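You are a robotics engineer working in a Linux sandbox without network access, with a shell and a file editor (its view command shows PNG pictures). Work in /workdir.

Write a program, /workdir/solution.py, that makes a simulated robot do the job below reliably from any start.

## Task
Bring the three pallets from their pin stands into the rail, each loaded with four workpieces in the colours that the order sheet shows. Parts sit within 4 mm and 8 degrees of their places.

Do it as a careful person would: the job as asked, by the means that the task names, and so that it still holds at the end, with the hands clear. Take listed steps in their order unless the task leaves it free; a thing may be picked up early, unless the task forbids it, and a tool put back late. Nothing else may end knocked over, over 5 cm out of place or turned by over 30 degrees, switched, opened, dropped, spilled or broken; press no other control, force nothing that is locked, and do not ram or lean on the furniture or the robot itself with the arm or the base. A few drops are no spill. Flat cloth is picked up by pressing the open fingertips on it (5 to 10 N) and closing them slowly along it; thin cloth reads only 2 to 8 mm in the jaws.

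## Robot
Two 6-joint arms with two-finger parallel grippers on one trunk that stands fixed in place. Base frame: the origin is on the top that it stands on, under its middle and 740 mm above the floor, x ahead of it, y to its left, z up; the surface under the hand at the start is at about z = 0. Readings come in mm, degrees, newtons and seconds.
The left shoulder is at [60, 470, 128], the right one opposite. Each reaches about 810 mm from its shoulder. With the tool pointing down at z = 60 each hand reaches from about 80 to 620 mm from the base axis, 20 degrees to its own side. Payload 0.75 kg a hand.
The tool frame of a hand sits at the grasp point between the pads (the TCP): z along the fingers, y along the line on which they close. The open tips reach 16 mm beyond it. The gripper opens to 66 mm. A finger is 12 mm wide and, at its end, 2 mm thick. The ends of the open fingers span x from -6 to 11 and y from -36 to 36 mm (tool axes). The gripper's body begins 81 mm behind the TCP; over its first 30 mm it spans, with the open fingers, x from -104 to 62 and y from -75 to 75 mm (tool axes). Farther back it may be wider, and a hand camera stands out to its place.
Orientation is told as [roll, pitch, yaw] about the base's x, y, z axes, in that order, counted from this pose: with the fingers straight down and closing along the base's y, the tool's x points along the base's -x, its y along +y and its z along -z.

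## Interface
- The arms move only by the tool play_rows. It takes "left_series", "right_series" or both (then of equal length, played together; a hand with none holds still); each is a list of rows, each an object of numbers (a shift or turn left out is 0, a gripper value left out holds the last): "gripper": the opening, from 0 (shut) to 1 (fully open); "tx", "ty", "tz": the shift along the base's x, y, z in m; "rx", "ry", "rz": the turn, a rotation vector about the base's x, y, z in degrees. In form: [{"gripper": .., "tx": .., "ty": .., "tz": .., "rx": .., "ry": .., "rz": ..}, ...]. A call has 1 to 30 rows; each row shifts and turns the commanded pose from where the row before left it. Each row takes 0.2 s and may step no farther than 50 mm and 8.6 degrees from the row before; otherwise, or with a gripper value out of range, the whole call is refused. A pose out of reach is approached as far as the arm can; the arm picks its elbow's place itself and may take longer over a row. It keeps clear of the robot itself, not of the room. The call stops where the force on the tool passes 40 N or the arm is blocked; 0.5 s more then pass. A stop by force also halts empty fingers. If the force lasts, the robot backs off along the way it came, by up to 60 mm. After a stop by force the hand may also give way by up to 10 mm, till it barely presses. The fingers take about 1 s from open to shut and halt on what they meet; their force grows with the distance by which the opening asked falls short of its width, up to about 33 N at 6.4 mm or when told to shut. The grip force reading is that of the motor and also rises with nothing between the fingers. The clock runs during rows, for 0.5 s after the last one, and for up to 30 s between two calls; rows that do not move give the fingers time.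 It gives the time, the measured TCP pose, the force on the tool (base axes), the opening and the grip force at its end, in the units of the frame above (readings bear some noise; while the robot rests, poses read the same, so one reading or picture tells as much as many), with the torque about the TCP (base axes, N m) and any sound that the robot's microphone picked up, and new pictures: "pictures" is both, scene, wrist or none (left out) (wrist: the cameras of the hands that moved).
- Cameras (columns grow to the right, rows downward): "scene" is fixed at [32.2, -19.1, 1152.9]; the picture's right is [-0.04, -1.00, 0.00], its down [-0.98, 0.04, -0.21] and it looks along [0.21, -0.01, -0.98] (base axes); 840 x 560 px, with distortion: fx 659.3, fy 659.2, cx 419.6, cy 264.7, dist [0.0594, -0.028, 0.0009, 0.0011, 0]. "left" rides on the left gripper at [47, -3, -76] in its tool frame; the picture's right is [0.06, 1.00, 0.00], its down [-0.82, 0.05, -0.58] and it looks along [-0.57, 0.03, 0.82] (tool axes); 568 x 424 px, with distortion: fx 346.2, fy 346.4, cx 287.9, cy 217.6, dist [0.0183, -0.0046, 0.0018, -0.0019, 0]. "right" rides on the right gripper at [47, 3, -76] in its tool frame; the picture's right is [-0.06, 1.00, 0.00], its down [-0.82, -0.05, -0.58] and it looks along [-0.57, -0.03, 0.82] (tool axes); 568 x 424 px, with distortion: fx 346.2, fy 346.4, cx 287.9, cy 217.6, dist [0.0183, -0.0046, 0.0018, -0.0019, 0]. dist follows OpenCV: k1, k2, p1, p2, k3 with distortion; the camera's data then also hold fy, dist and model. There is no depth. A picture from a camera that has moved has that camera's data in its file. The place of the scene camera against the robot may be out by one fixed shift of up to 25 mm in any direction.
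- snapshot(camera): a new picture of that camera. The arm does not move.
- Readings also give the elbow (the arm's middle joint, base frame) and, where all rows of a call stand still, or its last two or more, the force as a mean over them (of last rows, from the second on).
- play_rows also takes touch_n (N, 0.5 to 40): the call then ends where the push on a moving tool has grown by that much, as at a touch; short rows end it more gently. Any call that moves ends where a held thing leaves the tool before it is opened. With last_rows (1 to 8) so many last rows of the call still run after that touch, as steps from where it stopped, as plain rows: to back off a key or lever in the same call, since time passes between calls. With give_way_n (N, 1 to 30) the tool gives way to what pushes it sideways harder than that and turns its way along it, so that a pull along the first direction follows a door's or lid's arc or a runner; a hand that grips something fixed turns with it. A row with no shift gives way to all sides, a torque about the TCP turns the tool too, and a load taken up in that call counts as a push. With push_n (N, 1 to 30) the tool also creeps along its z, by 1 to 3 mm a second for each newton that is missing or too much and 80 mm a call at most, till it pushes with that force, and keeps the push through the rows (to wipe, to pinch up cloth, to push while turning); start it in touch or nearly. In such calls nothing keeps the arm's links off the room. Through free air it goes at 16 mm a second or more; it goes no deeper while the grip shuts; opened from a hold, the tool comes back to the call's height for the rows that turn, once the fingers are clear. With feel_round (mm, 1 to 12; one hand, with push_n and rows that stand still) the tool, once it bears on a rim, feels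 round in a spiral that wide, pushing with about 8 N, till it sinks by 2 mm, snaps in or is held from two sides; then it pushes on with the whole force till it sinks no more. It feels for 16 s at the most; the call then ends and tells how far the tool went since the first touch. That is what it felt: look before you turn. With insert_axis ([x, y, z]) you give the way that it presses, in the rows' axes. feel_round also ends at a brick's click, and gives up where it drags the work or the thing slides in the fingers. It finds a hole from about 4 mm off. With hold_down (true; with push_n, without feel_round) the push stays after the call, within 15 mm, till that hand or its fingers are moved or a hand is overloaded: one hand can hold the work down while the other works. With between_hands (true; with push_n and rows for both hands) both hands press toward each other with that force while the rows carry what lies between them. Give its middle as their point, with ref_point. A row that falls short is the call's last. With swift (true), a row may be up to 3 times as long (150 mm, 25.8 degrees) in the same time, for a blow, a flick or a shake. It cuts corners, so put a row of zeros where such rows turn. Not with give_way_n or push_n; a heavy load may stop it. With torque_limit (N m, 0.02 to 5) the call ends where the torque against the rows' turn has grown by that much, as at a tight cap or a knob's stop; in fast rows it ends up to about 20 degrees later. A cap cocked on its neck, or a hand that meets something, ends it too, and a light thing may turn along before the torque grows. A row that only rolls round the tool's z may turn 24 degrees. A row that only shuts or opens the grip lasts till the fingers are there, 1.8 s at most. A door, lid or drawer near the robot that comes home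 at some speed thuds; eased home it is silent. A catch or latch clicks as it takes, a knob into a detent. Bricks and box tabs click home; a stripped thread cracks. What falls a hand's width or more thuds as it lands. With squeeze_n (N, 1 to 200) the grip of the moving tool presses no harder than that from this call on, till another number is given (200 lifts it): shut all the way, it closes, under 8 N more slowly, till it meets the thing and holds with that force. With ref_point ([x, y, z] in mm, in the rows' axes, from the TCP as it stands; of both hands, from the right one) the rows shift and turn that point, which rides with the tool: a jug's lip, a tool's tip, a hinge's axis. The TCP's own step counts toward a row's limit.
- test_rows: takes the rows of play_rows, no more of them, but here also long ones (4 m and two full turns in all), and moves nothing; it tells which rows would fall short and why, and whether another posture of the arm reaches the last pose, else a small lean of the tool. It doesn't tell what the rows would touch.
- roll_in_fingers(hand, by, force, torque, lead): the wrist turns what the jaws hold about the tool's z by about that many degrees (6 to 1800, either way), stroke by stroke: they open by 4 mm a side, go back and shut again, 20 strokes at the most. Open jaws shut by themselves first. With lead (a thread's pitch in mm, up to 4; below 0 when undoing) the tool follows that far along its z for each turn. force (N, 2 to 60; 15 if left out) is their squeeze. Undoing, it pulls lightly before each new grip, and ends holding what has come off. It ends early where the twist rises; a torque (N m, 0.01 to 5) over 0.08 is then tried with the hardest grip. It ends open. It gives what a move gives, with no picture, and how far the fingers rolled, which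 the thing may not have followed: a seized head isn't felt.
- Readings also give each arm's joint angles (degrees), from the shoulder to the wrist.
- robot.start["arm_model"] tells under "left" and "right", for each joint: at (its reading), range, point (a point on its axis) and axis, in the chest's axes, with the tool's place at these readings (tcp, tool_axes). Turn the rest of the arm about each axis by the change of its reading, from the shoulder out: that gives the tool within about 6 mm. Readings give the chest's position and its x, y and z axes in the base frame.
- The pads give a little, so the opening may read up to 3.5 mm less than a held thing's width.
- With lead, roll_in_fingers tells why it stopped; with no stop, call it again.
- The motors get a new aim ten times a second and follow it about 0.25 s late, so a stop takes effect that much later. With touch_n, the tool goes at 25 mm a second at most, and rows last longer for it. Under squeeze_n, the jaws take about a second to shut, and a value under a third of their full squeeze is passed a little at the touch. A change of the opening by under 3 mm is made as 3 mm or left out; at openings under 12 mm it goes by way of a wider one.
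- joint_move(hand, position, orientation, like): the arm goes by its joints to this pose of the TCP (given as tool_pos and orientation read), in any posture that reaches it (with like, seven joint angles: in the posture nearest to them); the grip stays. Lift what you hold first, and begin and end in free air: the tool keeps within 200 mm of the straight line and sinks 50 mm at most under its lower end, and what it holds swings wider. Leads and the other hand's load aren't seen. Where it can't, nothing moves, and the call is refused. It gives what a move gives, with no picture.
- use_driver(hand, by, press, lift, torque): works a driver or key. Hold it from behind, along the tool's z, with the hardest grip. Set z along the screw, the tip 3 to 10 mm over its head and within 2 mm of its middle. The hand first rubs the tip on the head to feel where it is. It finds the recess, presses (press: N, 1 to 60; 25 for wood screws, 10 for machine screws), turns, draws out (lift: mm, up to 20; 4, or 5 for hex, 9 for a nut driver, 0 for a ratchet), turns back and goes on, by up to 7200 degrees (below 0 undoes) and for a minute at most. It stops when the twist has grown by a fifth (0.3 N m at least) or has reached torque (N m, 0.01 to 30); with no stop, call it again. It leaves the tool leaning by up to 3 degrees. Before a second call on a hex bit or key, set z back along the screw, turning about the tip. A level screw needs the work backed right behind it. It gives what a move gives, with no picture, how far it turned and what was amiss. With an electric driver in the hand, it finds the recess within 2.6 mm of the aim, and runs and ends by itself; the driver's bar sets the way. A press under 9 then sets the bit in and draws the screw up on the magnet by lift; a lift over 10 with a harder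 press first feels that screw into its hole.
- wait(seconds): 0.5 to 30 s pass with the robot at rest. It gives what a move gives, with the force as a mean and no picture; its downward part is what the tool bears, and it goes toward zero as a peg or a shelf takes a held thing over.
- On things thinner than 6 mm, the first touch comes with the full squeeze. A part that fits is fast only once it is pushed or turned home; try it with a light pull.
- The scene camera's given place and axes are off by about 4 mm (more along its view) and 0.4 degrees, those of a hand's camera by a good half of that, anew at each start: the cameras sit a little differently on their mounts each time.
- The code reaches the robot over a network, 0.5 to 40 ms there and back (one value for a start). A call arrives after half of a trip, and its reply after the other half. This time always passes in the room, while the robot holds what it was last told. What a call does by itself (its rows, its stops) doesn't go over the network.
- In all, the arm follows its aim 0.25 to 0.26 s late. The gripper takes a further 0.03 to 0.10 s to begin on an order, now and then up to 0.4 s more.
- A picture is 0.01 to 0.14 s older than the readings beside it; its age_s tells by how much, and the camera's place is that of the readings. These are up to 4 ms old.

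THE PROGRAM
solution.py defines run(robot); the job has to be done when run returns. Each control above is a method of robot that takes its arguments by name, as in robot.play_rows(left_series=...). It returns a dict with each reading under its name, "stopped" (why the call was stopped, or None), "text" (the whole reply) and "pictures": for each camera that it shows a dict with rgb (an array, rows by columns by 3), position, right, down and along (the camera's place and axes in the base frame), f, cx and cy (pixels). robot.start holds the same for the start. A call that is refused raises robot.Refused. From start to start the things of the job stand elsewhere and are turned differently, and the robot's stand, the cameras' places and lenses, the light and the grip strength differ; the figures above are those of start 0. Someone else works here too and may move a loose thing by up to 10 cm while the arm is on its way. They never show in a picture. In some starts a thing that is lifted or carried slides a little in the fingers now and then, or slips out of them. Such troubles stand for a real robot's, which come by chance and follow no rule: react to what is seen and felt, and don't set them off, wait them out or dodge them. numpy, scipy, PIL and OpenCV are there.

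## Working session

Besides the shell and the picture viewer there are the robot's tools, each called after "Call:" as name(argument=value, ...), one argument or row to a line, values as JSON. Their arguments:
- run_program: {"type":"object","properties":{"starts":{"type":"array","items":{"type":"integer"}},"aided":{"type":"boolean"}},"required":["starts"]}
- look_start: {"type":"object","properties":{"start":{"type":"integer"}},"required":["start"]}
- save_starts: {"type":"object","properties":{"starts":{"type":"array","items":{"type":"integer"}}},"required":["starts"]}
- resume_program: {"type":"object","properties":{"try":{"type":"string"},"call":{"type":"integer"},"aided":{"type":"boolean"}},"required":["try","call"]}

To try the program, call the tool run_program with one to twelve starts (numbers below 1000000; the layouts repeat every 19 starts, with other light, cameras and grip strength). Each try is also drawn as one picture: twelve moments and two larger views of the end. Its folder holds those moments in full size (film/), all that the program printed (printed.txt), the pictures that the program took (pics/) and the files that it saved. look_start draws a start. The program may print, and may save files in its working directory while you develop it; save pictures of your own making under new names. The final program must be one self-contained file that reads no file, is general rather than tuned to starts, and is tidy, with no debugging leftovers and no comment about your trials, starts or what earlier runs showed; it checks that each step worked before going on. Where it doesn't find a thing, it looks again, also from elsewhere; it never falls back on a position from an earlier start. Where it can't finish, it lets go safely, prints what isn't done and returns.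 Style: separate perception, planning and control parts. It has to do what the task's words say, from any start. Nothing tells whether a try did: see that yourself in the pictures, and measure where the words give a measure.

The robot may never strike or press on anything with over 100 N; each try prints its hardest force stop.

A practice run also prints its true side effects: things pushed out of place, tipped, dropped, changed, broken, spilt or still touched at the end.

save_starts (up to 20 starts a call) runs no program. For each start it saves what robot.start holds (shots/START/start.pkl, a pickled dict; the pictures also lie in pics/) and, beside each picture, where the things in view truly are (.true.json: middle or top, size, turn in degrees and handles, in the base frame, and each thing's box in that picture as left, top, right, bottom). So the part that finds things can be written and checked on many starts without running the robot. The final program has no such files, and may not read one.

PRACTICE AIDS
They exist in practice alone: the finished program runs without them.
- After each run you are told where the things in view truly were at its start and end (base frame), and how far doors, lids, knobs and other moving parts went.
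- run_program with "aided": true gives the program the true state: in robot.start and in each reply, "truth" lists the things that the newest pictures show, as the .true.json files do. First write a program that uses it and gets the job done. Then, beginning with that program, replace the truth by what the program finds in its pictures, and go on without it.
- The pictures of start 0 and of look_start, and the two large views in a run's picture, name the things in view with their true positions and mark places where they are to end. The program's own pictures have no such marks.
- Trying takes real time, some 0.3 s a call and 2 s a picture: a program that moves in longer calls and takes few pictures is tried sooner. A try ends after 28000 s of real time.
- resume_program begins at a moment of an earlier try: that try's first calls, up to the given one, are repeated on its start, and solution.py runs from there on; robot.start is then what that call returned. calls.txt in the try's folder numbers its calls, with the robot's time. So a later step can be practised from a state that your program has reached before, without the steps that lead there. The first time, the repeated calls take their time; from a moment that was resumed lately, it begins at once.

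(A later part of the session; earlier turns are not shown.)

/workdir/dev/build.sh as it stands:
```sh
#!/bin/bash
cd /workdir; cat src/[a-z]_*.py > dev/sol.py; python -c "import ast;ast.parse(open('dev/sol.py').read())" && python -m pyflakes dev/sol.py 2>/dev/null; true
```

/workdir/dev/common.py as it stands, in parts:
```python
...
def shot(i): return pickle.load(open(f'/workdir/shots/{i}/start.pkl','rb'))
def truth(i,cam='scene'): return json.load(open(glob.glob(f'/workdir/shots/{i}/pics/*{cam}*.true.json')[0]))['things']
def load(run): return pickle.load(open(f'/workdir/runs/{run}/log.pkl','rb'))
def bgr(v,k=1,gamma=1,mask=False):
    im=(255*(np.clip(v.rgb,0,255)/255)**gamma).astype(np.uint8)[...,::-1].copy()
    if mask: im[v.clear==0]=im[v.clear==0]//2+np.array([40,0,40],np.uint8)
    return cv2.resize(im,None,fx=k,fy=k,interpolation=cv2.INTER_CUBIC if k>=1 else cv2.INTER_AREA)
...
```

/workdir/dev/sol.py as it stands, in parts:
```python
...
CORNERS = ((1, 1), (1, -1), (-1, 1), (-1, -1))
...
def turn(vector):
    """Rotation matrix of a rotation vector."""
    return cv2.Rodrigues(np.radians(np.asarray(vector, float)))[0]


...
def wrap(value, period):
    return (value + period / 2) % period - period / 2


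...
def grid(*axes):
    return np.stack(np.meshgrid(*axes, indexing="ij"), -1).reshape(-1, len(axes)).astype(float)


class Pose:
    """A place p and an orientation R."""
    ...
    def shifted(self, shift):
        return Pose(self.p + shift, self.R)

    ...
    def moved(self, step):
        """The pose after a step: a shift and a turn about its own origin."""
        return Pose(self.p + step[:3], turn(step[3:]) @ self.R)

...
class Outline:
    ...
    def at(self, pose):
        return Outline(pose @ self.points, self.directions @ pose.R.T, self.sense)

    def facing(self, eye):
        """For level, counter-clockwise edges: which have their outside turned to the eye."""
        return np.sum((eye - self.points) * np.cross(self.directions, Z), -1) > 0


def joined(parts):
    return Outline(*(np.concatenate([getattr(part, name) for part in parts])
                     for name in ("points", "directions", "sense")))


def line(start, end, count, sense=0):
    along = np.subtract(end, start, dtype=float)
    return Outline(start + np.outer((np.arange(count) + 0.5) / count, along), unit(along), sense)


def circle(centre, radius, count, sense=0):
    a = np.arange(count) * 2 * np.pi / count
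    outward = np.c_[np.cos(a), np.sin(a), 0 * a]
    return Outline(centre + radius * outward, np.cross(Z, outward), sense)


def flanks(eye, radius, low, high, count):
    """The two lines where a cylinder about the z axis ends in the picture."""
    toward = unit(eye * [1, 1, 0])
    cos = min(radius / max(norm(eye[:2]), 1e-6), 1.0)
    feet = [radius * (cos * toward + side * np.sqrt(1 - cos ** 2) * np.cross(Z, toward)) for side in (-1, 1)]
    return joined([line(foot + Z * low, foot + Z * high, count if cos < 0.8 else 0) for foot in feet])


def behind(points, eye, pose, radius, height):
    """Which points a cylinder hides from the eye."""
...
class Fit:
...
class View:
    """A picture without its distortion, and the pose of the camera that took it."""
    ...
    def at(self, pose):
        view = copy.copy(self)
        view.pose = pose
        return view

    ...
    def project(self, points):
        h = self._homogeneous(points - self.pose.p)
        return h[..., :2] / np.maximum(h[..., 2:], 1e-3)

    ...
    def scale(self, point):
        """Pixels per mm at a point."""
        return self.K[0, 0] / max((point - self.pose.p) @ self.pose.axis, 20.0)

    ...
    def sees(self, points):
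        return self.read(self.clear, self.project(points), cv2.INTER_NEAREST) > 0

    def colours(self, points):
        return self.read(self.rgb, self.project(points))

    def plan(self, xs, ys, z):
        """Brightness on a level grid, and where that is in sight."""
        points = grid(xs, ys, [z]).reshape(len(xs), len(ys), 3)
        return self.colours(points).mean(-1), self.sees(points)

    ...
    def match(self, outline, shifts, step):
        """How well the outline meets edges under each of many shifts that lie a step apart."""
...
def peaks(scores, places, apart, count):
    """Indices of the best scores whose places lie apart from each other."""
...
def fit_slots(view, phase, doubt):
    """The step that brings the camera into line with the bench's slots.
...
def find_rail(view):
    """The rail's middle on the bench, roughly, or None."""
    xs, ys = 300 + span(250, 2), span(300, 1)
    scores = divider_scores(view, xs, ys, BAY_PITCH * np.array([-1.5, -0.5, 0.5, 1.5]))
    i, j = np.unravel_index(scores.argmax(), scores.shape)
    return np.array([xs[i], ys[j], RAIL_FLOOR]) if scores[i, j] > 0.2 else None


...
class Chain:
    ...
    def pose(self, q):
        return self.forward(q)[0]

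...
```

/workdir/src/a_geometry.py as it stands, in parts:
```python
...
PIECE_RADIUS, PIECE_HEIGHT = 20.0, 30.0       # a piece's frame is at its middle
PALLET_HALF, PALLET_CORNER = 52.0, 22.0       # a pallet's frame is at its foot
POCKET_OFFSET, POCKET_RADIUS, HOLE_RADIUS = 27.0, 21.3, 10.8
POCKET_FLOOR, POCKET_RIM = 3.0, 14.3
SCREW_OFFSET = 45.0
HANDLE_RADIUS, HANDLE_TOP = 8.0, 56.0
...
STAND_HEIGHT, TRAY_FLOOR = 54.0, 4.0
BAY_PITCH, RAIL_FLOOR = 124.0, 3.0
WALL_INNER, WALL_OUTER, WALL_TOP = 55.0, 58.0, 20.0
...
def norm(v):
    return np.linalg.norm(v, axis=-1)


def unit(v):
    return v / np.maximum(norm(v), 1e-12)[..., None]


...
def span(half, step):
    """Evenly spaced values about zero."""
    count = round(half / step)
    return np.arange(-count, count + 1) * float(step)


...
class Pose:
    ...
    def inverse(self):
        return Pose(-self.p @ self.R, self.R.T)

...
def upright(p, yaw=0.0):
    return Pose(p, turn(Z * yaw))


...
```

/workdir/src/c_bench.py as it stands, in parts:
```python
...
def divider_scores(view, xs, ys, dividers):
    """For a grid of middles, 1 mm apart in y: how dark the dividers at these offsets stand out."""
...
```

View /workdir/tmp/a.png

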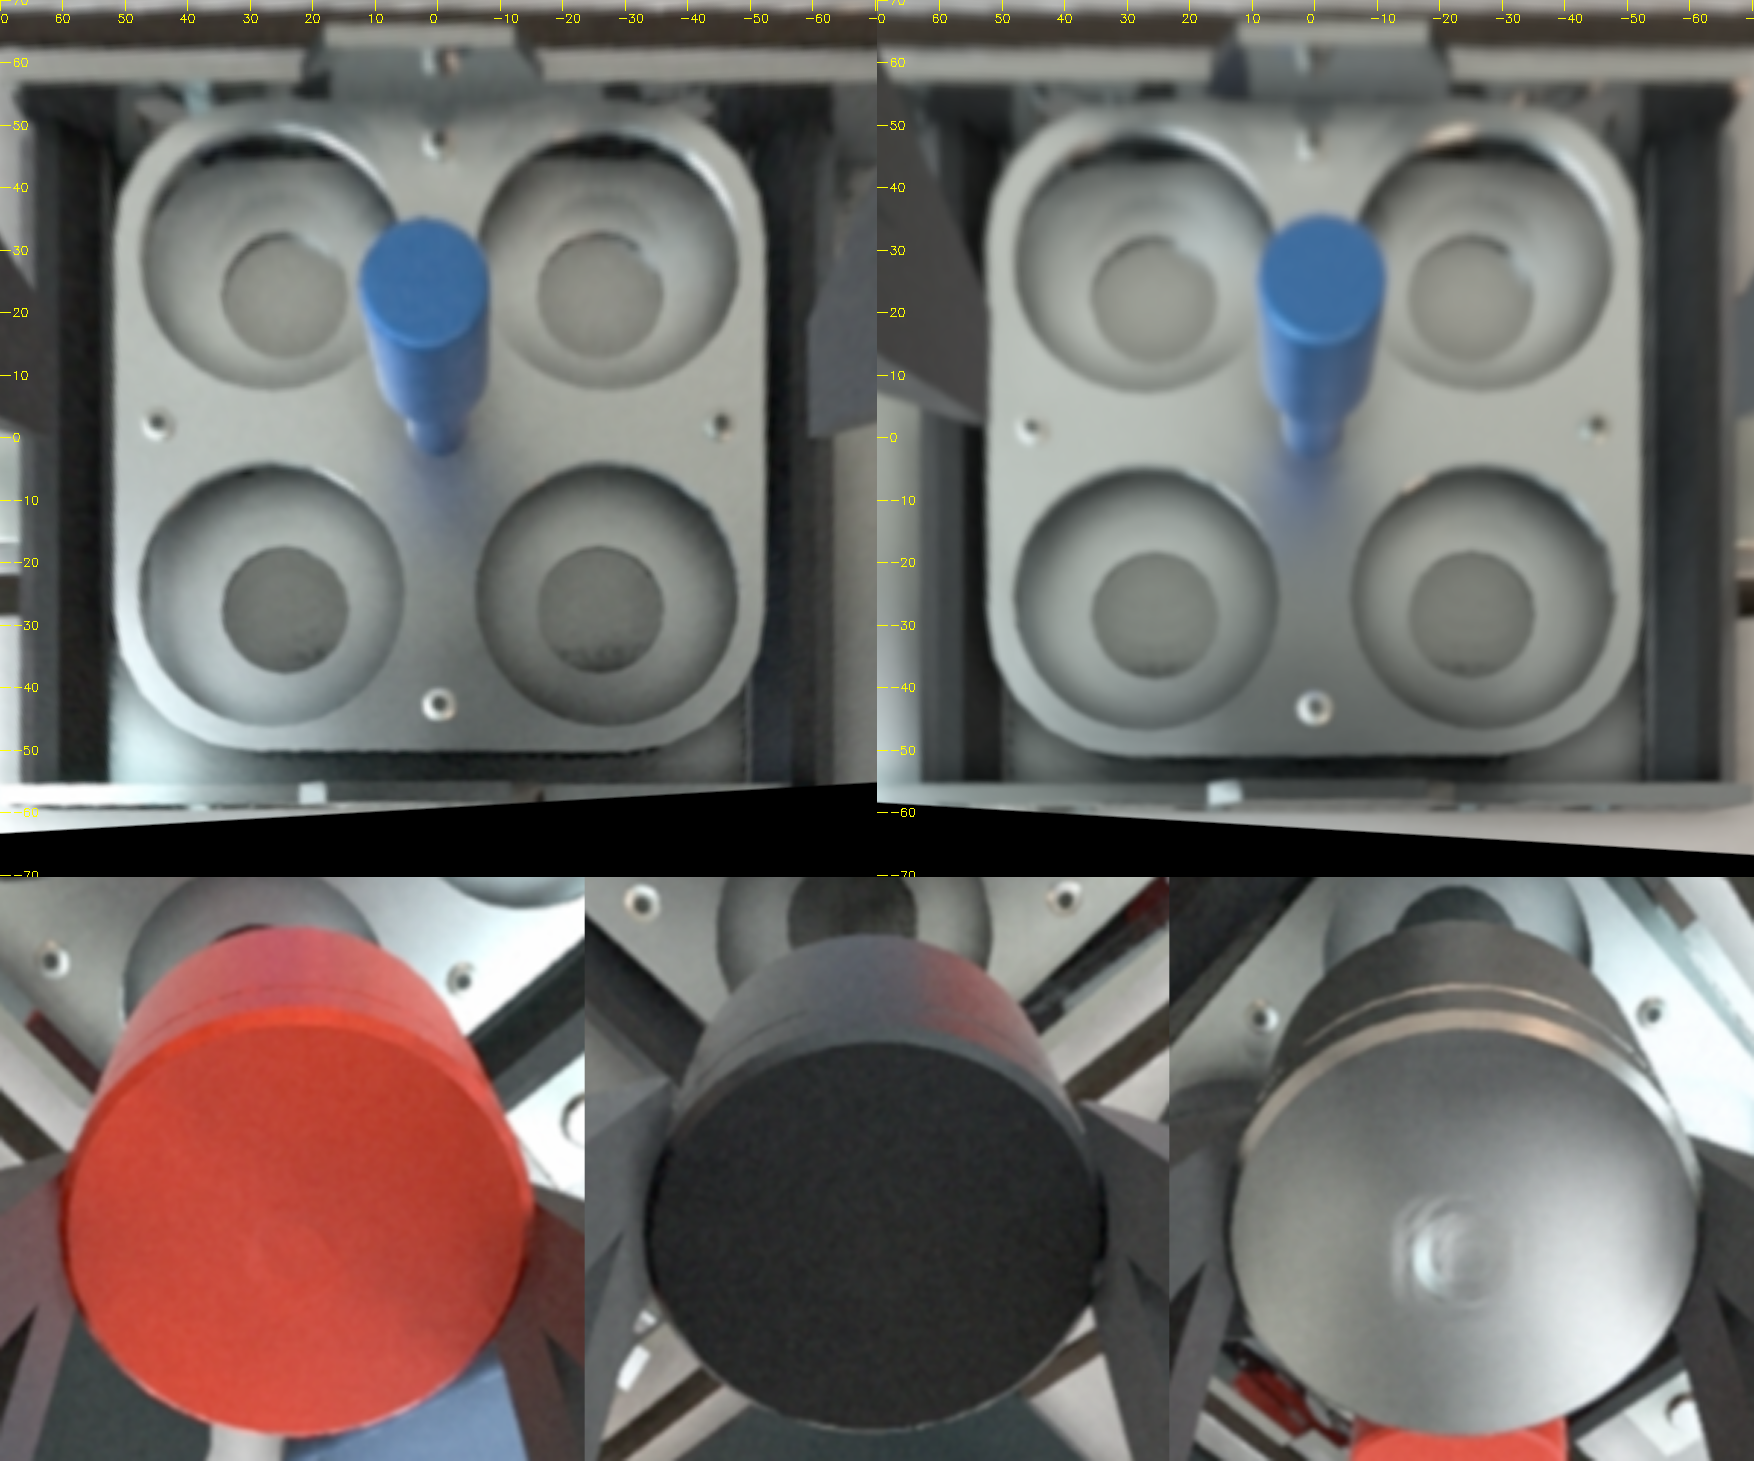

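```bash
cd /workdir/dev; cat > t23.py <<'E'
from common import *
S={}
for i in range(19):
    s=shot(i); v=View(s['pictures']['scene'])
    st=fit_slots(v,0,np.diag([100,1,15,.5,.5,.5])**2)[0]; ph=-st[0]; st[0]=0; v=v.at(v.pose.moved(st)); rail=find_rail(v)
    T=truth(i); P=[t['centre'] for t in T if 'pallet' in t['name'] and t['centre'][2]==82]; rx=P[0][0]-150
    cy=min((75,25,-25),key=lambda c:abs(c-rail[1]))
    off=np.array([rail[0]-wrap(rail[0]-ph-20,50)-rx,rail[1]-cy,0]); v=v.at(v.pose.shifted(-off))
    S[i]=(v,np.array([rx,cy,3.]))
    print(i,rx,cy,off[:2],[(t['name'],t['centre'],t['size'],t['yaw'],t['tilt']) for t in T if 'sheet' in t['name'] or 'order' in t['name']])
pickle.dump(S,open('../tmp/scenes.pkl','wb'))
print({t['name'] for i in range(19) for t in truth(i)})
v=S[6][0]; im=bgr(v,1); cv2.imwrite('../tmp/a.png',cv2.resize(im[10:210,230:510],None,fx=4,fy=4,interpolation=cv2.INTER_CUBIC))
E
python t23.py
```

```text
0 260.0 75 [ 7.59  4.00] []
1 210.0 75 [-2.66  7.00] []
2 260.0 25 [-4.83  4.00] [('order sheet', [589.0, 52.0, 133.0], [420.0, 193.0, 265.0], -92.0, 0)]
3 260.0 25 [-4.75 -8.00] []
4 260.0 25 [ 10.39   1.00] []
5 260.0 75 [ 6.15 -1.00] []
6 260.0 25 [ 3.52  9.00] []
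7 260.0 -25 [-9.74  8.00] []
8 160.0 75 [-2.15  7.00] []
9 260.0 25 [-12.58   0.00] []
10 260.0 25 [-0.70 -9.00] []
11 260.0 25 [-7.62  6.00] []
12 260.0 25 [-5.31  1.00] []
13 260.0 25 [ 9.72 -5.00] []
14 260.0 75 [ 6.93 -6.00] []
15 260.0 25 [-7.69  0.00] []
16 260.0 75 [-4.93 -8.00] []
17 260.0 25 [-14.58  -3.00] []
18 260.0 25 [-6.83 -4.00] []
{'tall silver workpiece', 'green supply tray', 'blue supply tray', 'order sheet', 'green centre cap', 'practice pallet', 'tall red workpiece', 'tall black workpiece'}
```

View /workdir/tmp/a.png

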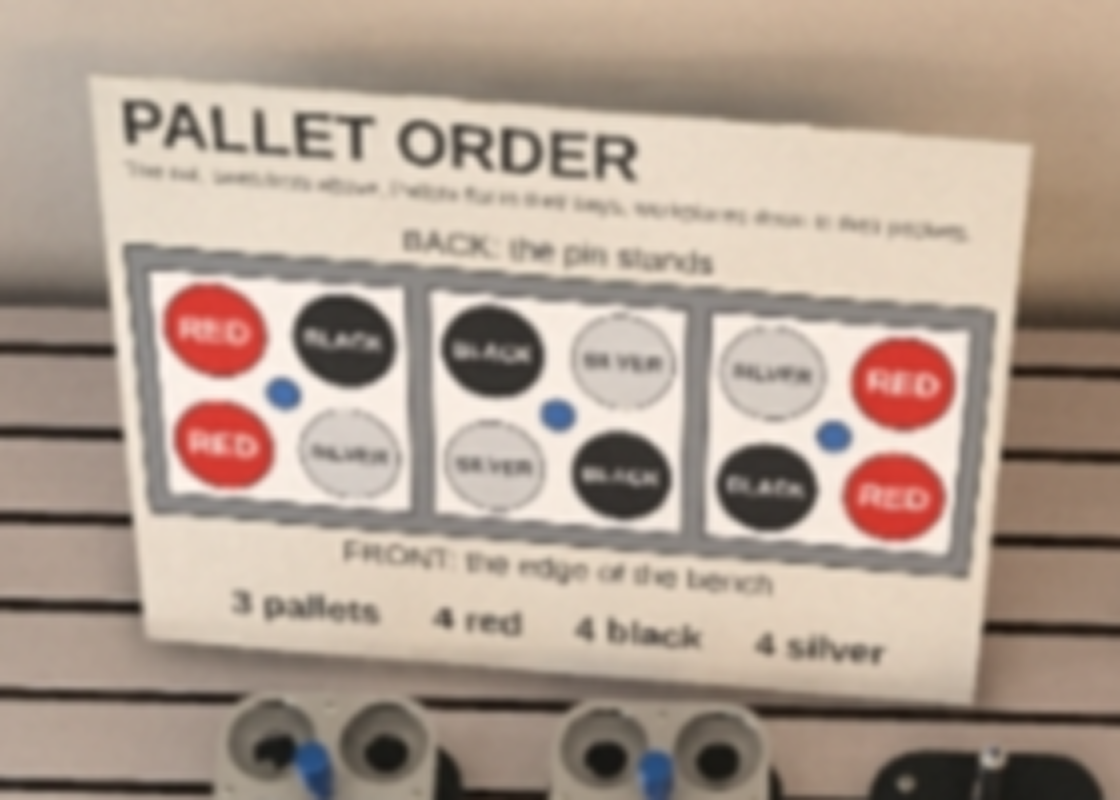

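```bash
cd /workdir/dev; cat > t24.py <<'E'
from common import *
S=pickle.load(open('../tmp/scenes.pkl','rb')); v=S[6][0]
c=(np.array([[90,75],[1032,146],[975,703],[146,637]])+.5)/4-.5+[230,10]
obj=np.array([[297,210,0],[297,-210,0],[0,-210,0],[0,210,0.]])
def pose(x): return Pose([x[0],x[1],x[4]],turn(Z*x[2])@turn(-Y*x[3]))
o=least_squares(lambda x:np.r_[(v.project(pose(x)@obj)-c).ravel(),x[4]*.3],[500,50,0,63,0]); print(o.x,o.fun)
P=grid(np.arange(297,0,-.33333),np.arange(210,-210,-.33333),[0]); n=len(np.arange(297,0,-.33333))
im=np.clip(v.colours(pose(o.x)@P.reshape(n,-1,3)),0,255).astype(np.uint8)[...,::-1].copy()
for b in(-1,0,1):
    cv2.circle(im,(int((210-b*128)*3),int((297-133)*3)),24,(0,255,0))
    for sx,sy in CORNERS: cv2.circle(im,(int((210-b*128-sy*30)*3),int((297-133-sx*30)*3)),int(23.5*3),(0,255,0))
cv2.imwrite('../tmp/a.png',im)
g=im.astype(float); 
for name,m in(('red',g[...,2]-g[...,0]>80),('blue',g[...,0]-g[...,2]>45),('black',g.max(2)<125)):
    L,k=ndimage.label(ndimage.binary_fill_holes(ndimage.binary_opening(m,iterations=3)))
    for j in range(1,k+1):
        y,x=np.nonzero(L==j)
        if len(y)>1200: print(name,'%.1f %.1f r %.1f'%(297-y.mean()/3,210-x.mean()/3,np.sqrt(len(y)/np.pi)/3))
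E
python t24.py
```

```text
[509.40  81.97  -3.51  59.41   2.60] [ 0.64  0.39 -0.41 -0.02 -0.76 -0.18  0.51 -0.09  0.78]
red 175.8 163.4 r 23.8
red 175.2 -162.2 r 23.8
red 114.6 163.2 r 23.7
red 114.3 -162.2 r 23.9
black 175.6 31.4 r 23.5
black 175.5 101.7 r 23.6
black 114.5 -30.3 r 23.4
black 114.2 -100.7 r 23.5
```

View /workdir/tmp/a.png

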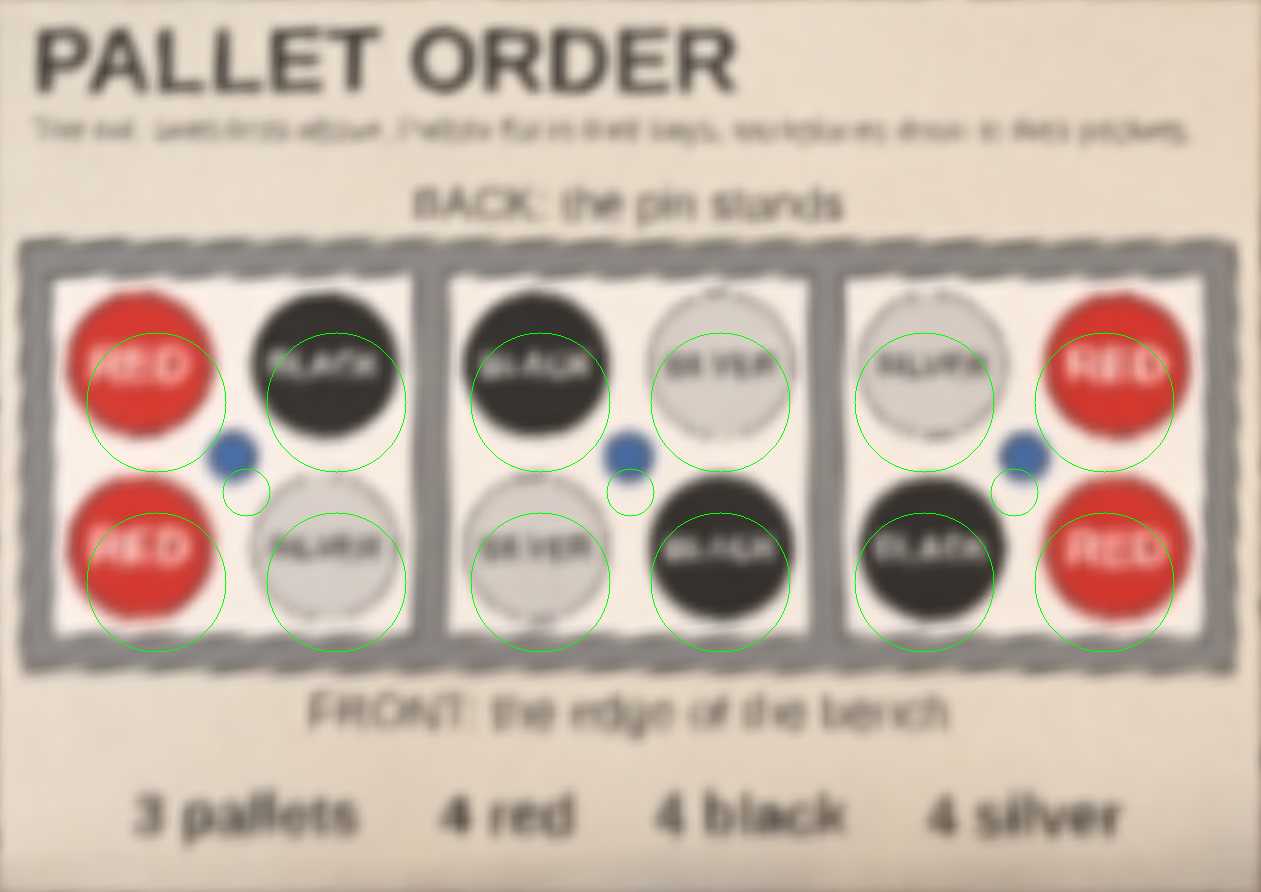

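```bash
cd /workdir; sed -i 's/^PALLET_HALF, PALLET_CORNER = 52.0, 22.0 .*/PALLET_HALF = 52.0                            # a pallet'"'"'s frame is at its foot/' src/a_geometry.py
cat >> src/c_bench.py <<'E'
def bay_outline(pose, eye):
    """Top edges of the rail's two walls along one bay, without the tabs at their middles."""
    top = WALL_TOP - RAIL_FLOOR
    return joined([line([side * x, end * 24, top], [side * x, end * 62, top], 12)
                   for side in (-1, 1) for x in (WALL_INNER, WALL_OUTER) for end in (-1, 1)]).at(pose)


def find_bay(view, near, reach):
    """The middle of an empty bay, looked for within reach of where it is expected, or None."""
    xs, ys = near[0] + span(reach, 1), near[1] + span(reach, 1)
    scores = divider_scores(view, xs, ys, (-BAY_PITCH / 2, BAY_PITCH / 2))
    i, j = np.unravel_index(scores.argmax(), scores.shape)
    if scores[i, j] < 0.15:
        return None
    crest = np.maximum(scores[i] - 0.6 * scores[i, j], 0) * (np.abs(ys - ys[j]) < 10)
    rough = Pose([xs[i], crest @ ys / crest.sum(), RAIL_FLOOR])
    shifts = grid(span(14, 0.5), [0], [0])
    best = shifts[view.match(bay_outline(rough, None), shifts, 0.5).argmax()]
    fit = view.fit(bay_outline, rough.shifted(best), [3, 0.01, 0.2, 0.01, 0.01, 0.01], (2, 2))
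    return fit.pose.p if fit.support > 0.4 else None


E
cat > src/d_things.py <<'E'
# =============================================================================
# Perception: workpieces, pallets and the order sheet
# =============================================================================

@dataclass
class Thing:
    kind: str           # "pallet", or a workpiece's colour
    pose: Pose
    support: float = 1.0


def piece_outline(pose, eye):
    eye, half = pose.inverse() @ eye, PIECE_HEIGHT / 2
    parts = [flanks(eye, PIECE_RADIUS, 2 - half, half - 2, 8)]
    for end in (1, -1):
        shoulder = circle(Z * end * (half - 1), PIECE_RADIUS, 60)
        if end * eye[2] > half + 5:
            face = circle(Z * end * half, PIECE_RADIUS - 1, 60)
            bevel = np.cross(shoulder.directions, Z) + Z * end
            parts += [face, shoulder[np.sum(unit(eye - shoulder.points) * bevel, -1) > 0.45]]
        else:
            parts.append(shoulder[shoulder.facing(eye)])
    return joined(parts).at(pose)


def pallet_outline(pose, eye, pieces=()):
    """The edges of a pallet that its handle and the given pieces leave in sight."""
    local = pose.inverse() @ eye
    parts = []
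    for corner in CORNERS:
        middle = np.r_[np.multiply(corner, POCKET_OFFSET), 0]
        hole = circle(middle + Z * POCKET_FLOOR, HOLE_RADIUS, 20)
        through = hole.points + (local - hole.points) * (POCKET_RIM - POCKET_FLOOR) / (local[2] - POCKET_FLOOR)
        bend = circle(middle + Z * POCKET_RIM, PALLET_HALF - POCKET_OFFSET - 0.2, 40)
        parts += [circle(middle + Z * POCKET_RIM, POCKET_RADIUS, 40),
                  hole[norm((through - middle)[:, :2]) < POCKET_RADIUS - 2],
                  bend[np.all((bend.points - middle)[:, :2] * corner > 1, -1)]]
    for outward in (X, Y, -X, -Y):
        along = np.cross(Z, outward) * POCKET_OFFSET
        edge = outward * PALLET_HALF + Z * POCKET_RIM
        parts += [line(edge - along, edge + along, 12),
                  circle(outward * SCREW_OFFSET + Z * (POCKET_RIM + 0.2), 1.3, 12, 1)]
    plate = joined(parts).at(pose)
    plate = plate[~behind(plate.points, eye, pose @ Pose(Z * 38), HANDLE_RADIUS + 1, 38)]
    handle = joined([circle(Z * (HANDLE_TOP - 0.2), HANDLE_RADIUS - 0.3, 28),
                     flanks(local, HANDLE_RADIUS, HANDLE_TOP - 18, HANDLE_TOP - 2, 5)]).at(pose)
    outline = joined([plate, handle])
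    for piece in pieces:
        outline = outline[~behind(outline.points, eye, piece, PIECE_RADIUS + 1.2, PIECE_HEIGHT + 2)]
    return outline


def top_colour(view, pose):
    """Median colour of the end of a piece that faces the camera, and how unevenly it is tinted."""
    end = np.sign((view.pose.p - pose.p) @ pose.axis) * PIECE_HEIGHT / 2
    points = pose @ np.concatenate([circle(Z * end, r, 16).points for r in (5, 10, 14)])
    colours = view.colours(points)
    tints = colours / (colours.sum(-1, keepdims=True) + 30)
    return np.median(colours, 0), np.mean(norm(tints - np.median(tints, 0)))


def is_red(rgb):
    return rgb[..., 0] > 1.5 * np.maximum(rgb[..., 1], rgb[..., 2]) + 10


def is_blue(rgb):
    return (rgb[..., 2] > 1.5 * rgb[..., 0] + 12) & (rgb[..., 2] > 1.15 * rgb[..., 1])


def standing_pieces(view, middle, reach, count):
    """Fits of upright pieces within reach (along x and y) of a point, the best first."""
    step = 1.5
    shifts = grid(span(reach[0], step), span(reach[1], step), [0])
    top = np.r_[middle[:2], TRAY_FLOOR + PIECE_HEIGHT - 1]
    scores = view.match(circle(top, PIECE_RADIUS - 0.5, 28), shifts, step)
    starts = [Pose(top + shifts[i] - Z * PIECE_HEIGHT / 2) for i in peaks(scores, shifts, 8, count) if scores[i] > 0.2]
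    fits = [view.fit(piece_outline, start, [5, 5, 3, 1, 1, 0.01], (3, 2, 2)) for start in starts]
    return distinct([fit for fit in fits if fit.seen > 0.6], 30)


def distinct(found, apart):
    """The best supported of things that would stand in one another."""
    kept = []
    for one in sorted(found, key=lambda one: -one.support):
        if all(norm((one.pose.p - other.pose.p)[:2]) > apart for other in kept):
            kept.append(one)
    return kept


def handle_blueness(view, pose):
    points = pose @ circle(Z * HANDLE_TOP, HANDLE_RADIUS / 2, 12).points
    return np.mean(is_blue(view.colours(points)))


def level_pallets(view, middle, reach, count):
    """Fits of level pallets, on a stand or on the bench, within reach of a point."""
    fits = []
    shifts = grid(span(reach[0], 2), span(reach[1], 2), [0])
    for height in (STAND_HEIGHT, 2.0):
        feet = np.r_[middle[:2], height] + shifts
        feet = feet[is_blue(view.colours(feet + Z * HANDLE_TOP))]
        handle = view.match(circle(feet.mean(0) + Z * HANDLE_TOP, HANDLE_RADIUS, 16), feet - feet.mean(0), 1.5) \
            if len(feet) else np.zeros(1)
        for i in peaks(handle, feet, 8, 2 * count):
            fits.append(settle_pallet(view, Pose(feet[i]), 4, np.arange(-45, 45, 5), [4, 4, 3, 1, 1, 5]))
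    return distinct([fit for fit in fits if fit.seen > 0.3 and handle_blueness(view, fit.pose) > 0.7], 60)[:count]


def settle_pallet(view, guess, reach, yaws, slack, pieces=()):
    """Fit of a pallet that lies within reach of a guess and is turned from it by about one of the yaws."""
    def shape(pose, eye):
        return pallet_outline(pose, eye, pieces)

    step = 1.0 if view.scale(guess.p) > 1.2 else 2.0
    shifts = grid(span(reach, step), span(reach, step), [0]) @ guess.R.T
    tries = []
    for yaw in yaws:
        pose = guess @ upright([0, 0, 0], yaw)
        outline = shape(pose, view.pose.p)
        outline = outline[view.sees(outline.points) & (outline.sense == 0)][::2]
        if len(outline) > 15:
            scores = view.match(outline, shifts, step)
            tries.append((scores.max(), pose.shifted(shifts[scores.argmax()])))
    if not tries:
        return Fit(guess, 0.0, 0.0, np.full(6, 99.0))
    return view.fit(shape, max(tries, key=lambda one: one[0])[1], slack, (4, 3, 2, 1.5, 1.5))


SHEET_SLOPE, SHEET_WIDTH, SHEET_LENGTH = 61.0, 420.0, 297.0
DIAGRAM_MIDDLE, DIAGRAM_PITCH, DISC_OFFSET, DISC_RADIUS = 145.0, 132.0, 30.6, 24.0


def disc_middle(bay, corner):
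    """Where the sheet shows a pocket, from the middle of its lower edge: x up the sheet, y to the left."""
    return np.array([DIAGRAM_MIDDLE + corner[0] * DISC_OFFSET, (1 - bay) * DIAGRAM_PITCH + corner[1] * DISC_OFFSET, 0])


def sheet_outline(pose, eye):
    discs = [circle(disc_middle(bay, corner), DISC_RADIUS, 12) for bay in range(3) for corner in CORNERS]
    return joined(discs + [circle(disc_middle(bay, (0, 0)), 8.3, 8) for bay in range(3)]).at(pose)


def find_sheet(view):
    """Pose of the order sheet, or None; its three blue dots lead to it."""
    dots = np.array([disc_middle(bay, (0, 0)) for bay in range(3)])
    shifts = grid(span(200, 3), span(300, 3), [0])
    tries = []
    for yaw in span(24, 2):
        pose = Pose([500, 0, 2], turn(Z * yaw) @ turn(-Y * SHEET_SLOPE))
        likely = shifts[is_blue(view.colours(pose @ dots + shifts[:, None])).sum(1) >= 2]
        if len(likely):
            scores = view.match(sheet_outline(pose, None), likely, 3)
            tries.append((scores.max(), pose.shifted(likely[scores.argmax()])))
    fits = [view.fit(sheet_outline, pose, [10, 10, 4, 1, 3, 4]) for _, pose in sorted(tries, key=lambda t: -t[0])[:4]]
    best = max(fits, key=lambda fit: fit.support * fit.seen, default=None)
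    return best.pose if best and best.support > 0.55 and best.seen > 0.3 else None


def read_order(view, sheet):
    """The colours of those discs on the sheet that can be told, by (bay, corner)."""
    order = {}
    for bay in range(3):
        bare = sheet @ (disc_middle(bay, (0, 0)) + grid([-52, -12, 12, 52], [0], [0]))
        white = np.median(view.colours(bare).mean(-1))
        for corner in CORNERS:
            points = sheet @ (disc_middle(bay, corner) + grid([-16, -12, 12, 16], span(8, 4), [0]))
            colours = view.colours(points[view.sees(points)])
            rim = sheet @ circle(disc_middle(bay, corner), DISC_RADIUS + 3.5, 24).points
            if len(colours) < 8 or np.mean(view.colours(rim).mean(-1) > 0.7 * white) < 0.5:
                continue
            shade = colours.mean(-1) / white
            votes = {"red": is_red(colours), "black": ~is_red(colours) & (shade < 0.5),
                     "silver": ~is_red(colours) & (shade > 0.62)}
            order.update({(bay, corner): name for name, vote in votes.items() if vote.mean() > 0.8})
    return order


E
dev/build.sh; cd dev; cat > t25.py <<'E'
from common import *
S=pickle.load(open('../tmp/scenes.pkl','rb')); ims=[]; R={}
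for i in range(19):
    v,rail=S[i]; t0=time.time(); sh=find_sheet(v); t1=time.time()
    o=read_order(v,sh) if sh else {}
    pal=level_pallets(v,np.array([350,0,0]),(300,650),5); t2=time.time()
    pcs=standing_pieces(v,np.array([350,0,0]),(280,660),70); t3=time.time()
    T=truth(i); R[i]=(sh,pal,pcs)
    print(i,None if sh is None else (sh.p,round(sh.yaw,1),round(sh.tilt,1)),' '.join(''.join(o.get((b,c),'?')[0] for c in CORNERS) for b in range(3)),'%.1f %.1f %.1f'%(t1-t0,t2-t1,t3-t2))
    for f in pal:
        t=min((t for t in T if 'pallet' in t['name']),key=lambda t:norm(f.pose.p-t['centre'])); print('    pal',f.pose.p+[0,0,28]-t['centre'],'%.1f sup %.2f'%(wrap(f.pose.yaw-t['yaw'],90),f.support))
pickle.dump(R,open('../tmp/found.pkl','wb'))
E
python t25.py
```

```text
0 (array([ 516.90,   97.23,    5.05]), np.float64(-1.3), np.float64(59.4)) rbrs bssb srbr 0.2 1.7 1.3
    pal [-0.19  0.55 -0.36] -0.1 sup 0.87
    pal [-0.40  0.34 -0.18] 0.1 sup 0.85
    pal [-0.17  0.89 -0.34] -0.0 sup 0.83
    pal [ 190.47   22.42    0.71] -43.5 sup 0.32
    pal [225.12  10.67 -51.06] -38.0 sup 0.31
1 (array([ 453.53,   24.03,    3.37]), np.float64(2.6), np.float64(59.6)) rbrs bssb srbr 0.2 1.5 1.2
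    pal [-0.25  1.04 -0.63] 0.0 sup 0.83
    pal [ 0.04  0.76 -0.79] -0.0 sup 0.80
    pal [-0.41  0.63 -0.54] 0.1 sup 0.78
    pal [178.26 -46.59   0.68] 36.4 sup 0.37
    pal [183.83 -21.39   0.09] 36.5 sup 0.36
2 (array([ 493.85,   56.25,    5.00]), np.float64(-1.7), np.float64(59.3)) rbrs bssb s?br 0.2 1.6 1.1
    pal [ 0.04  1.54 -0.48] -0.0 sup 0.90
    pal [-0.14  1.91 -0.14] 0.0 sup 0.72
    pal [-0.24  1.69  0.39] 0.4 sup 0.39
    pal [193.27  35.47 -52.02] 34.1 sup 0.34
    pal [ 166.37   27.29    1.11] 39.7 sup 0.32
3 (array([498.02, -62.02,   5.92]), np.float64(2.9), np.float64(58.7)) rbrs bssb srbr 0.2 1.5 1.1
    pal [-0.37  0.99  0.53] 0.2 sup 0.89
    pal [-0.31  1.30  0.39] -0.0 sup 0.89
    pal [-0.34  0.82  0.53] 0.1 sup 0.85
    pal [ 168.33   50.69    0.42] -31.4 sup 0.32
    pal [201.51  75.35 -51.48] 28.4 sup 0.29
4 (array([512.45, -62.36,   6.09]), np.float64(-3.2), np.float64(58.8)) rbrs bssb srbr 0.2 1.4 1.2
    pal [-0.03  0.71 -0.33] 0.1 sup 0.86
    pal [-0.14  0.53 -0.01] -0.0 sup 0.83
    pal [-0.25  0.29 -0.15] 0.1 sup 0.77
    pal [198.15  42.77  -0.85] 38.4 sup 0.33
    pal [220.31 -76.42 -52.88] 39.4 sup 0.32
5 (array([ 506.71,   82.17,    5.39]), np.float64(-4.0), np.float64(59.2)) rbrs bssb srbr 0.2 1.5 1.1
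    pal [ 0.13  0.82 -1.10] -0.0 sup 0.84
    pal [-0.14  1.11 -0.60] 0.1 sup 0.84
    pal [-0.09  0.74 -1.06] 0.1 sup 0.82
    pal [188.08 -25.03  -0.40] 36.5 sup 0.29
    pal [209.39  -0.02 -51.66] 40.2 sup 0.26
6 (array([ 508.81,   82.48,    3.87]), np.float64(-3.6), np.float64(59.5)) rbrs bssb srbr 0.2 1.4 1.0
    pal [ 0.07  0.06 -0.59] 0.1 sup 0.82
    pal [-0.14 -0.07 -0.26] 0.1 sup 0.80
    pal [-0.29  0.64  0.88] 0.1 sup 0.79
    pal [222.10  38.48 -51.49] -42.9 sup 0.33
    pal [202.70 -80.50 -51.24] 43.2 sup 0.29
7 (array([ 505.37,   35.00,    5.71]), np.float64(3.0), np.float64(59.1)) rbrs bssb srbr 0.2 1.4 1.1
    pal [ 0.23  0.30 -0.35] -0.0 sup 0.87
    pal [-0.38 -0.40  0.88] 0.0 sup 0.80
    pal [187.32 -65.14   0.44] 37.0 sup 0.29
    pal [ 171.76   43.00    0.94] -34.2 sup 0.29
    pal [207.22  78.43 -51.47] 31.8 sup 0.28
8 (array([ 417.15,   70.72,    4.78]), np.float64(-0.3), np.float64(59.3)) rbrs bssb srbr 0.2 1.5 1.1
    pal [-0.15  1.17 -0.25] -0.0 sup 0.88
    pal [-0.19  1.48  0.02] 0.1 sup 0.85
    pal [-0.29  0.98 -0.02] -0.0 sup 0.84
    pal [220.82 -23.75 -51.21] -35.5 sup 0.31
    pal [215.43  15.56 -52.01] 41.2 sup 0.29
9 (array([ 506.56,   78.33,    6.16]), np.float64(0.3), np.float64(58.8)) rbrs bssb srbr 0.2 1.5 1.1
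    pal [-0.04  1.65 -0.31] 0.1 sup 0.90
    pal [-0.17  1.48  0.04] -0.0 sup 0.85
    pal [-0.40  1.15  0.56] 0.0 sup 0.85
    pal [218.10  65.90 -51.88] 44.4 sup 0.31
    pal [218.13  50.01 -52.54] -18.4 sup 0.30
10 (array([ 501.60,   16.68,    5.08]), np.float64(4.3), np.float64(59.5)) rbrs bssb srbr 0.2 1.7 1.4
    pal [ 0.06  1.15 -0.53] 0.0 sup 0.79
    pal [ 0.23  0.93 -1.17] -0.1 sup 0.78
    pal [ 0.09  0.73 -0.72] -0.0 sup 0.77
    pal [202.60 -22.94 -52.63] -38.1 sup 0.30
    pal [223.67  13.68 -51.97] -38.8 sup 0.30
11 (array([ 517.79,   10.70,    5.39]), np.float64(0.1), np.float64(59.2)) rbrs bssb srbr 0.3 2.2 1.5
    pal [ 0.15  1.19 -0.87] 0.0 sup 0.85
    pal [-0.02  1.09 -0.38] 0.0 sup 0.83
    pal [-0.49  0.58  0.04] 0.0 sup 0.79
    pal [196.24  12.47  -0.71] -44.8 sup 0.32
    pal [197.08 -37.54  -0.47] 43.2 sup 0.32
12 (array([505.03, -15.39,   4.27]), np.float64(5.6), np.float64(59.6)) rbrs bssb srbr 0.3 2.0 1.6
    pal [-0.29  0.50  0.21] 0.1 sup 0.82
    pal [-0.92 -0.22  2.04] 0.1 sup 0.82
    pal [-0.45  0.33 -0.02] 0.1 sup 0.73
    pal [178.29 -28.42   0.12] -34.9 sup 0.37
    pal [194.04 -33.16 -51.65] -29.9 sup 0.34
13 (array([ 522.62,   77.73,    5.97]), np.float64(-0.0), np.float64(59.5)) rbrs bssb srbr 0.3 2.1 1.5
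    pal [-0.99 -0.78  1.47] 0.3 sup 0.81
    pal [-0.49 -1.14  0.69] 0.1 sup 0.80
    pal [ 0.13 -0.55 -0.64] 0.3 sup 0.69
    pal [239.93  86.83 -53.59] 13.1 sup 0.35
    pal [239.93 -57.22 -51.91] 18.6 sup 0.30
14 (array([ 509.25,  163.61,    4.92]), np.float64(1.6), np.float64(59.3)) rbrs bssb s?br 0.2 2.0 1.4
    pal [-0.31  1.25  0.08] 0.1 sup 0.86
    pal [ 0.05  0.94 -0.53] -0.0 sup 0.86
    pal [-0.39  0.74  0.42] 0.1 sup 0.85
    pal [186.96 -67.33   0.86] -33.6 sup 0.31
    pal [ 179.90   66.78    0.35] -40.4 sup 0.28
15 (array([ 487.89,   53.17,    5.48]), np.float64(-0.7), np.float64(59.3)) rbrs bssb srbr 0.3 2.6 2.0
    pal [-0.31  0.98 -0.12] 0.1 sup 0.86
    pal [-0.02  0.49 -0.75] 0.1 sup 0.85
    pal [-0.20  0.69  0.10] 0.1 sup 0.83
    pal [191.03  36.44 -51.25] 39.1 sup 0.31
    pal [ 163.34   25.68    0.02] 21.1 sup 0.30
16 (array([ 505.46,   94.97,    4.21]), np.float64(2.3), np.float64(59.2)) rbrs bssb srbr 0.3 2.4 1.6
    pal [-0.12  0.28  0.07] 0.1 sup 0.87
    pal [-1.01  0.65  1.41] 0.1 sup 0.85
    pal [-0.28  0.25  0.26] -0.1 sup 0.78
    pal [ 177.49   29.88    0.89] -37.8 sup 0.37
    pal [172.89   2.69  -0.16] -35.7 sup 0.31
17 (array([ 494.10,   13.65,    5.82]), np.float64(-1.2), np.float64(59.0)) rbrs bssb srbr 0.3 2.1 1.4
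    pal [ 0.50  1.20 -1.38] 0.3 sup 0.87
    pal [ 0.02  1.14 -0.48] 0.1 sup 0.83
    pal [-0.95  0.78  0.68] 0.2 sup 0.77
    pal [199.30   4.25 -51.67] 44.5 sup 0.28
    pal [ 227.86 -111.50   -2.04] 44.6 sup 0.28
18 (array([ 496.74,   60.91,    5.20]), np.float64(4.1), np.float64(59.6)) rbrs bssb srbr 0.2 2.0 1.4
    pal [ 0.42  0.58 -1.33] -0.1 sup 0.85
    pal [-0.08  0.83 -0.08] 0.1 sup 0.84
    pal [-0.02  0.53 -0.54] 0.1 sup 0.81
    pal [ 172.32   44.15    0.06] 37.3 sup 0.31
    pal [ 179.10   68.22    0.47] -40.5 sup 0.29
```

```bash
cd /workdir/dev; sed -i 's/^SHEET_SLOPE, SHEET_WIDTH, SHEET_LENGTH = 61.0/SHEET_SLOPE, SHEET_WIDTH, SHEET_LENGTH = 59.5/; s/pose = Pose(\[500, 0, 2\]/pose = Pose([500, 0, 4]/' ../src/d_things.py; ./build.sh; cat > t26.py <<'E'
from common import *
S=pickle.load(open('../tmp/scenes.pkl','rb')); R=pickle.load(open('../tmp/found.pkl','rb')); G={}
for i in range(19):
    v,rail=S[i]; sh,pal,pcs=R[i]; T=[t for t in truth(i) if 'workpiece' in t['name']]; used=set()
    pl,seen=v.plan(rail[0]+span(200,5),span(500,5),0); bench=np.percentile(pl[seen],70)
    for t in T:
        f=min(pcs,key=lambda f:norm(f.pose.p-t['centre'])); d=f.pose.p-t['centre']
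        if norm(d)>8: print(i,'MISSED',t['name'],t['centre']); continue
        used.add(id(f)); c,u=top_colour(v,f.pose); G.setdefault(t['name'],[]).append(np.r_[i,d,f.support,c,u,c.mean()/bench])
    for f in pcs:
        if id(f) in used or f.support<0.4: continue
        if any(norm((f.pose.p-p.pose.p)[:2])<80 for p in pal if p.support>.5): continue
        hit=sh.inverse()@v.pose.p; ray=sh.inverse()@(f.pose.p+Z*15)-hit; hit=hit-ray*hit[2]/ray[2]
        if 0<hit[0]<297 and abs(hit[1])<210: continue
        print(i,'false',f.pose.p,'%.2f'%f.support,top_colour(v,f.pose))
for k,a in G.items():
    a=np.array(a); print(k,len(a)); print(np.percentile(a,[0,3,10,50,90,97,100],axis=0))
E
python t26.py
```

```text
2 MISSED tall red workpiece [188.0, -349.0, 19.0]
2 false [ 185.48 -333.86   17.96] 0.50 (array([ 156.51,   54.49,   38.05], dtype=float32), np.float32(0.12496754))
2 false [ 390.70  307.74   18.58] 0.42 (array([ 56.35,  72.77,  94.98], dtype=float32), np.float32(0.010269949))
7 MISSED tall silver workpiece [266.0, -318.0, 19.0]
7 MISSED tall red workpiece [248.0, -385.0, 19.0]
7 false [456.17 -47.93  18.69] 0.48 (array([ 75.94,  72.09,  64.03], dtype=float32), np.float32(0.04934066))
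7 false [ 165.16  520.16   17.96] 0.43 (array([ 109.04,  111.39,  107.75], dtype=float32), np.float32(0.0038268862))
7 false [ 220.26  136.44   18.15] 0.42 (array([ 55.80,  62.39,  61.05], dtype=float32), np.float32(0.024026364))
9 false [ 494.20 -544.37   17.83] 0.46 (array([ 150.92,  130.41,  113.56], dtype=float32), np.float32(0.0010638677))
12 false [ 450.72 -505.93   18.56] 0.45 (array([ 165.01,  152.79,  139.23], dtype=float32), np.float32(0.0014347791))
13 MISSED tall black workpiece [291.0, -416.0, 19.0]
13 MISSED tall red workpiece [221.0, -421.0, 19.0]
13 false [ 237.81  329.94   18.27] 0.42 (array([  9.36,   8.48,  11.00], dtype=float32), np.float32(0.09386998))
13 false [ 280.51  384.27   18.27] 0.40 (array([  8.73,   6.57,  10.96], dtype=float32), np.float32(0.11913192))
tall red workpiece 72
[[  0.00  -0.72  -0.80  -1.12   0.56 183.76  37.20  19.33   0.00   0.62]
 [  0.00  -0.52  -0.41  -1.01   0.79 197.28  39.32  20.62   0.00   0.65]
 [  1.10  -0.37   0.25  -0.78   0.84 203.25  41.37  23.41   0.00   0.67]
 [  9.00   0.31   1.13  -0.12   0.92 235.94  54.24  38.32   0.00   0.73]
 [ 16.90   0.72   2.11   0.68   0.97 253.72  67.60  54.86   0.01   0.80]
 [ 18.00   0.81   2.42   1.03   0.99 254.22  75.48  58.84   0.01   0.82]
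 [ 18.00   1.30   2.61   1.67   1.00 254.56  82.78  65.15   0.13   0.86]]
tall silver workpiece 75
[[  0.00  -0.71  -1.08  -1.29   0.57  99.26  93.90  81.41   0.00   0.61]
 [  0.00  -0.57  -0.15  -1.06   0.73 109.37 102.03  88.88   0.00   0.67]
 [  1.40  -0.39   0.49  -0.94   0.75 117.26 109.85  96.19   0.00   0.76]
 [  9.00  -0.04   1.37  -0.19   0.84 166.53 161.40 146.65   0.00   0.95]
 [ 16.60   0.57   2.19   0.46   0.90 251.77 253.62 252.75   0.00   1.74]
 [ 18.00   0.83   2.54   0.72   0.92 254.18 254.62 254.55   0.01   1.85]
 [ 18.00   1.05   2.81   1.67   0.93 254.69 254.80 254.77   0.02   1.86]]
tall black workpiece 73
[[ 0.00 -0.43 -0.71 -2.21  0.77 17.78 16.28 13.77  0.00  0.13]
 [ 0.00 -0.07 -0.37 -1.94  0.79 18.24 17.44 16.98  0.00  0.13]
 [ 1.20  0.14 -0.03 -1.77  0.82 20.09 19.35 17.68  0.00  0.14]
 [ 9.00  0.64  1.01 -1.14  0.88 28.96 29.77 29.91  0.01  0.21]
 [16.80  0.95  1.91 -0.65  0.91 39.64 42.13 44.08  0.01  0.28]
 [18.00  1.07  2.17 -0.38  0.92 44.85 47.32 48.10  0.01  0.30]
 [18.00  1.17  2.58 -0.12  0.92 48.37 49.52 49.69  0.01  0.31]]
```

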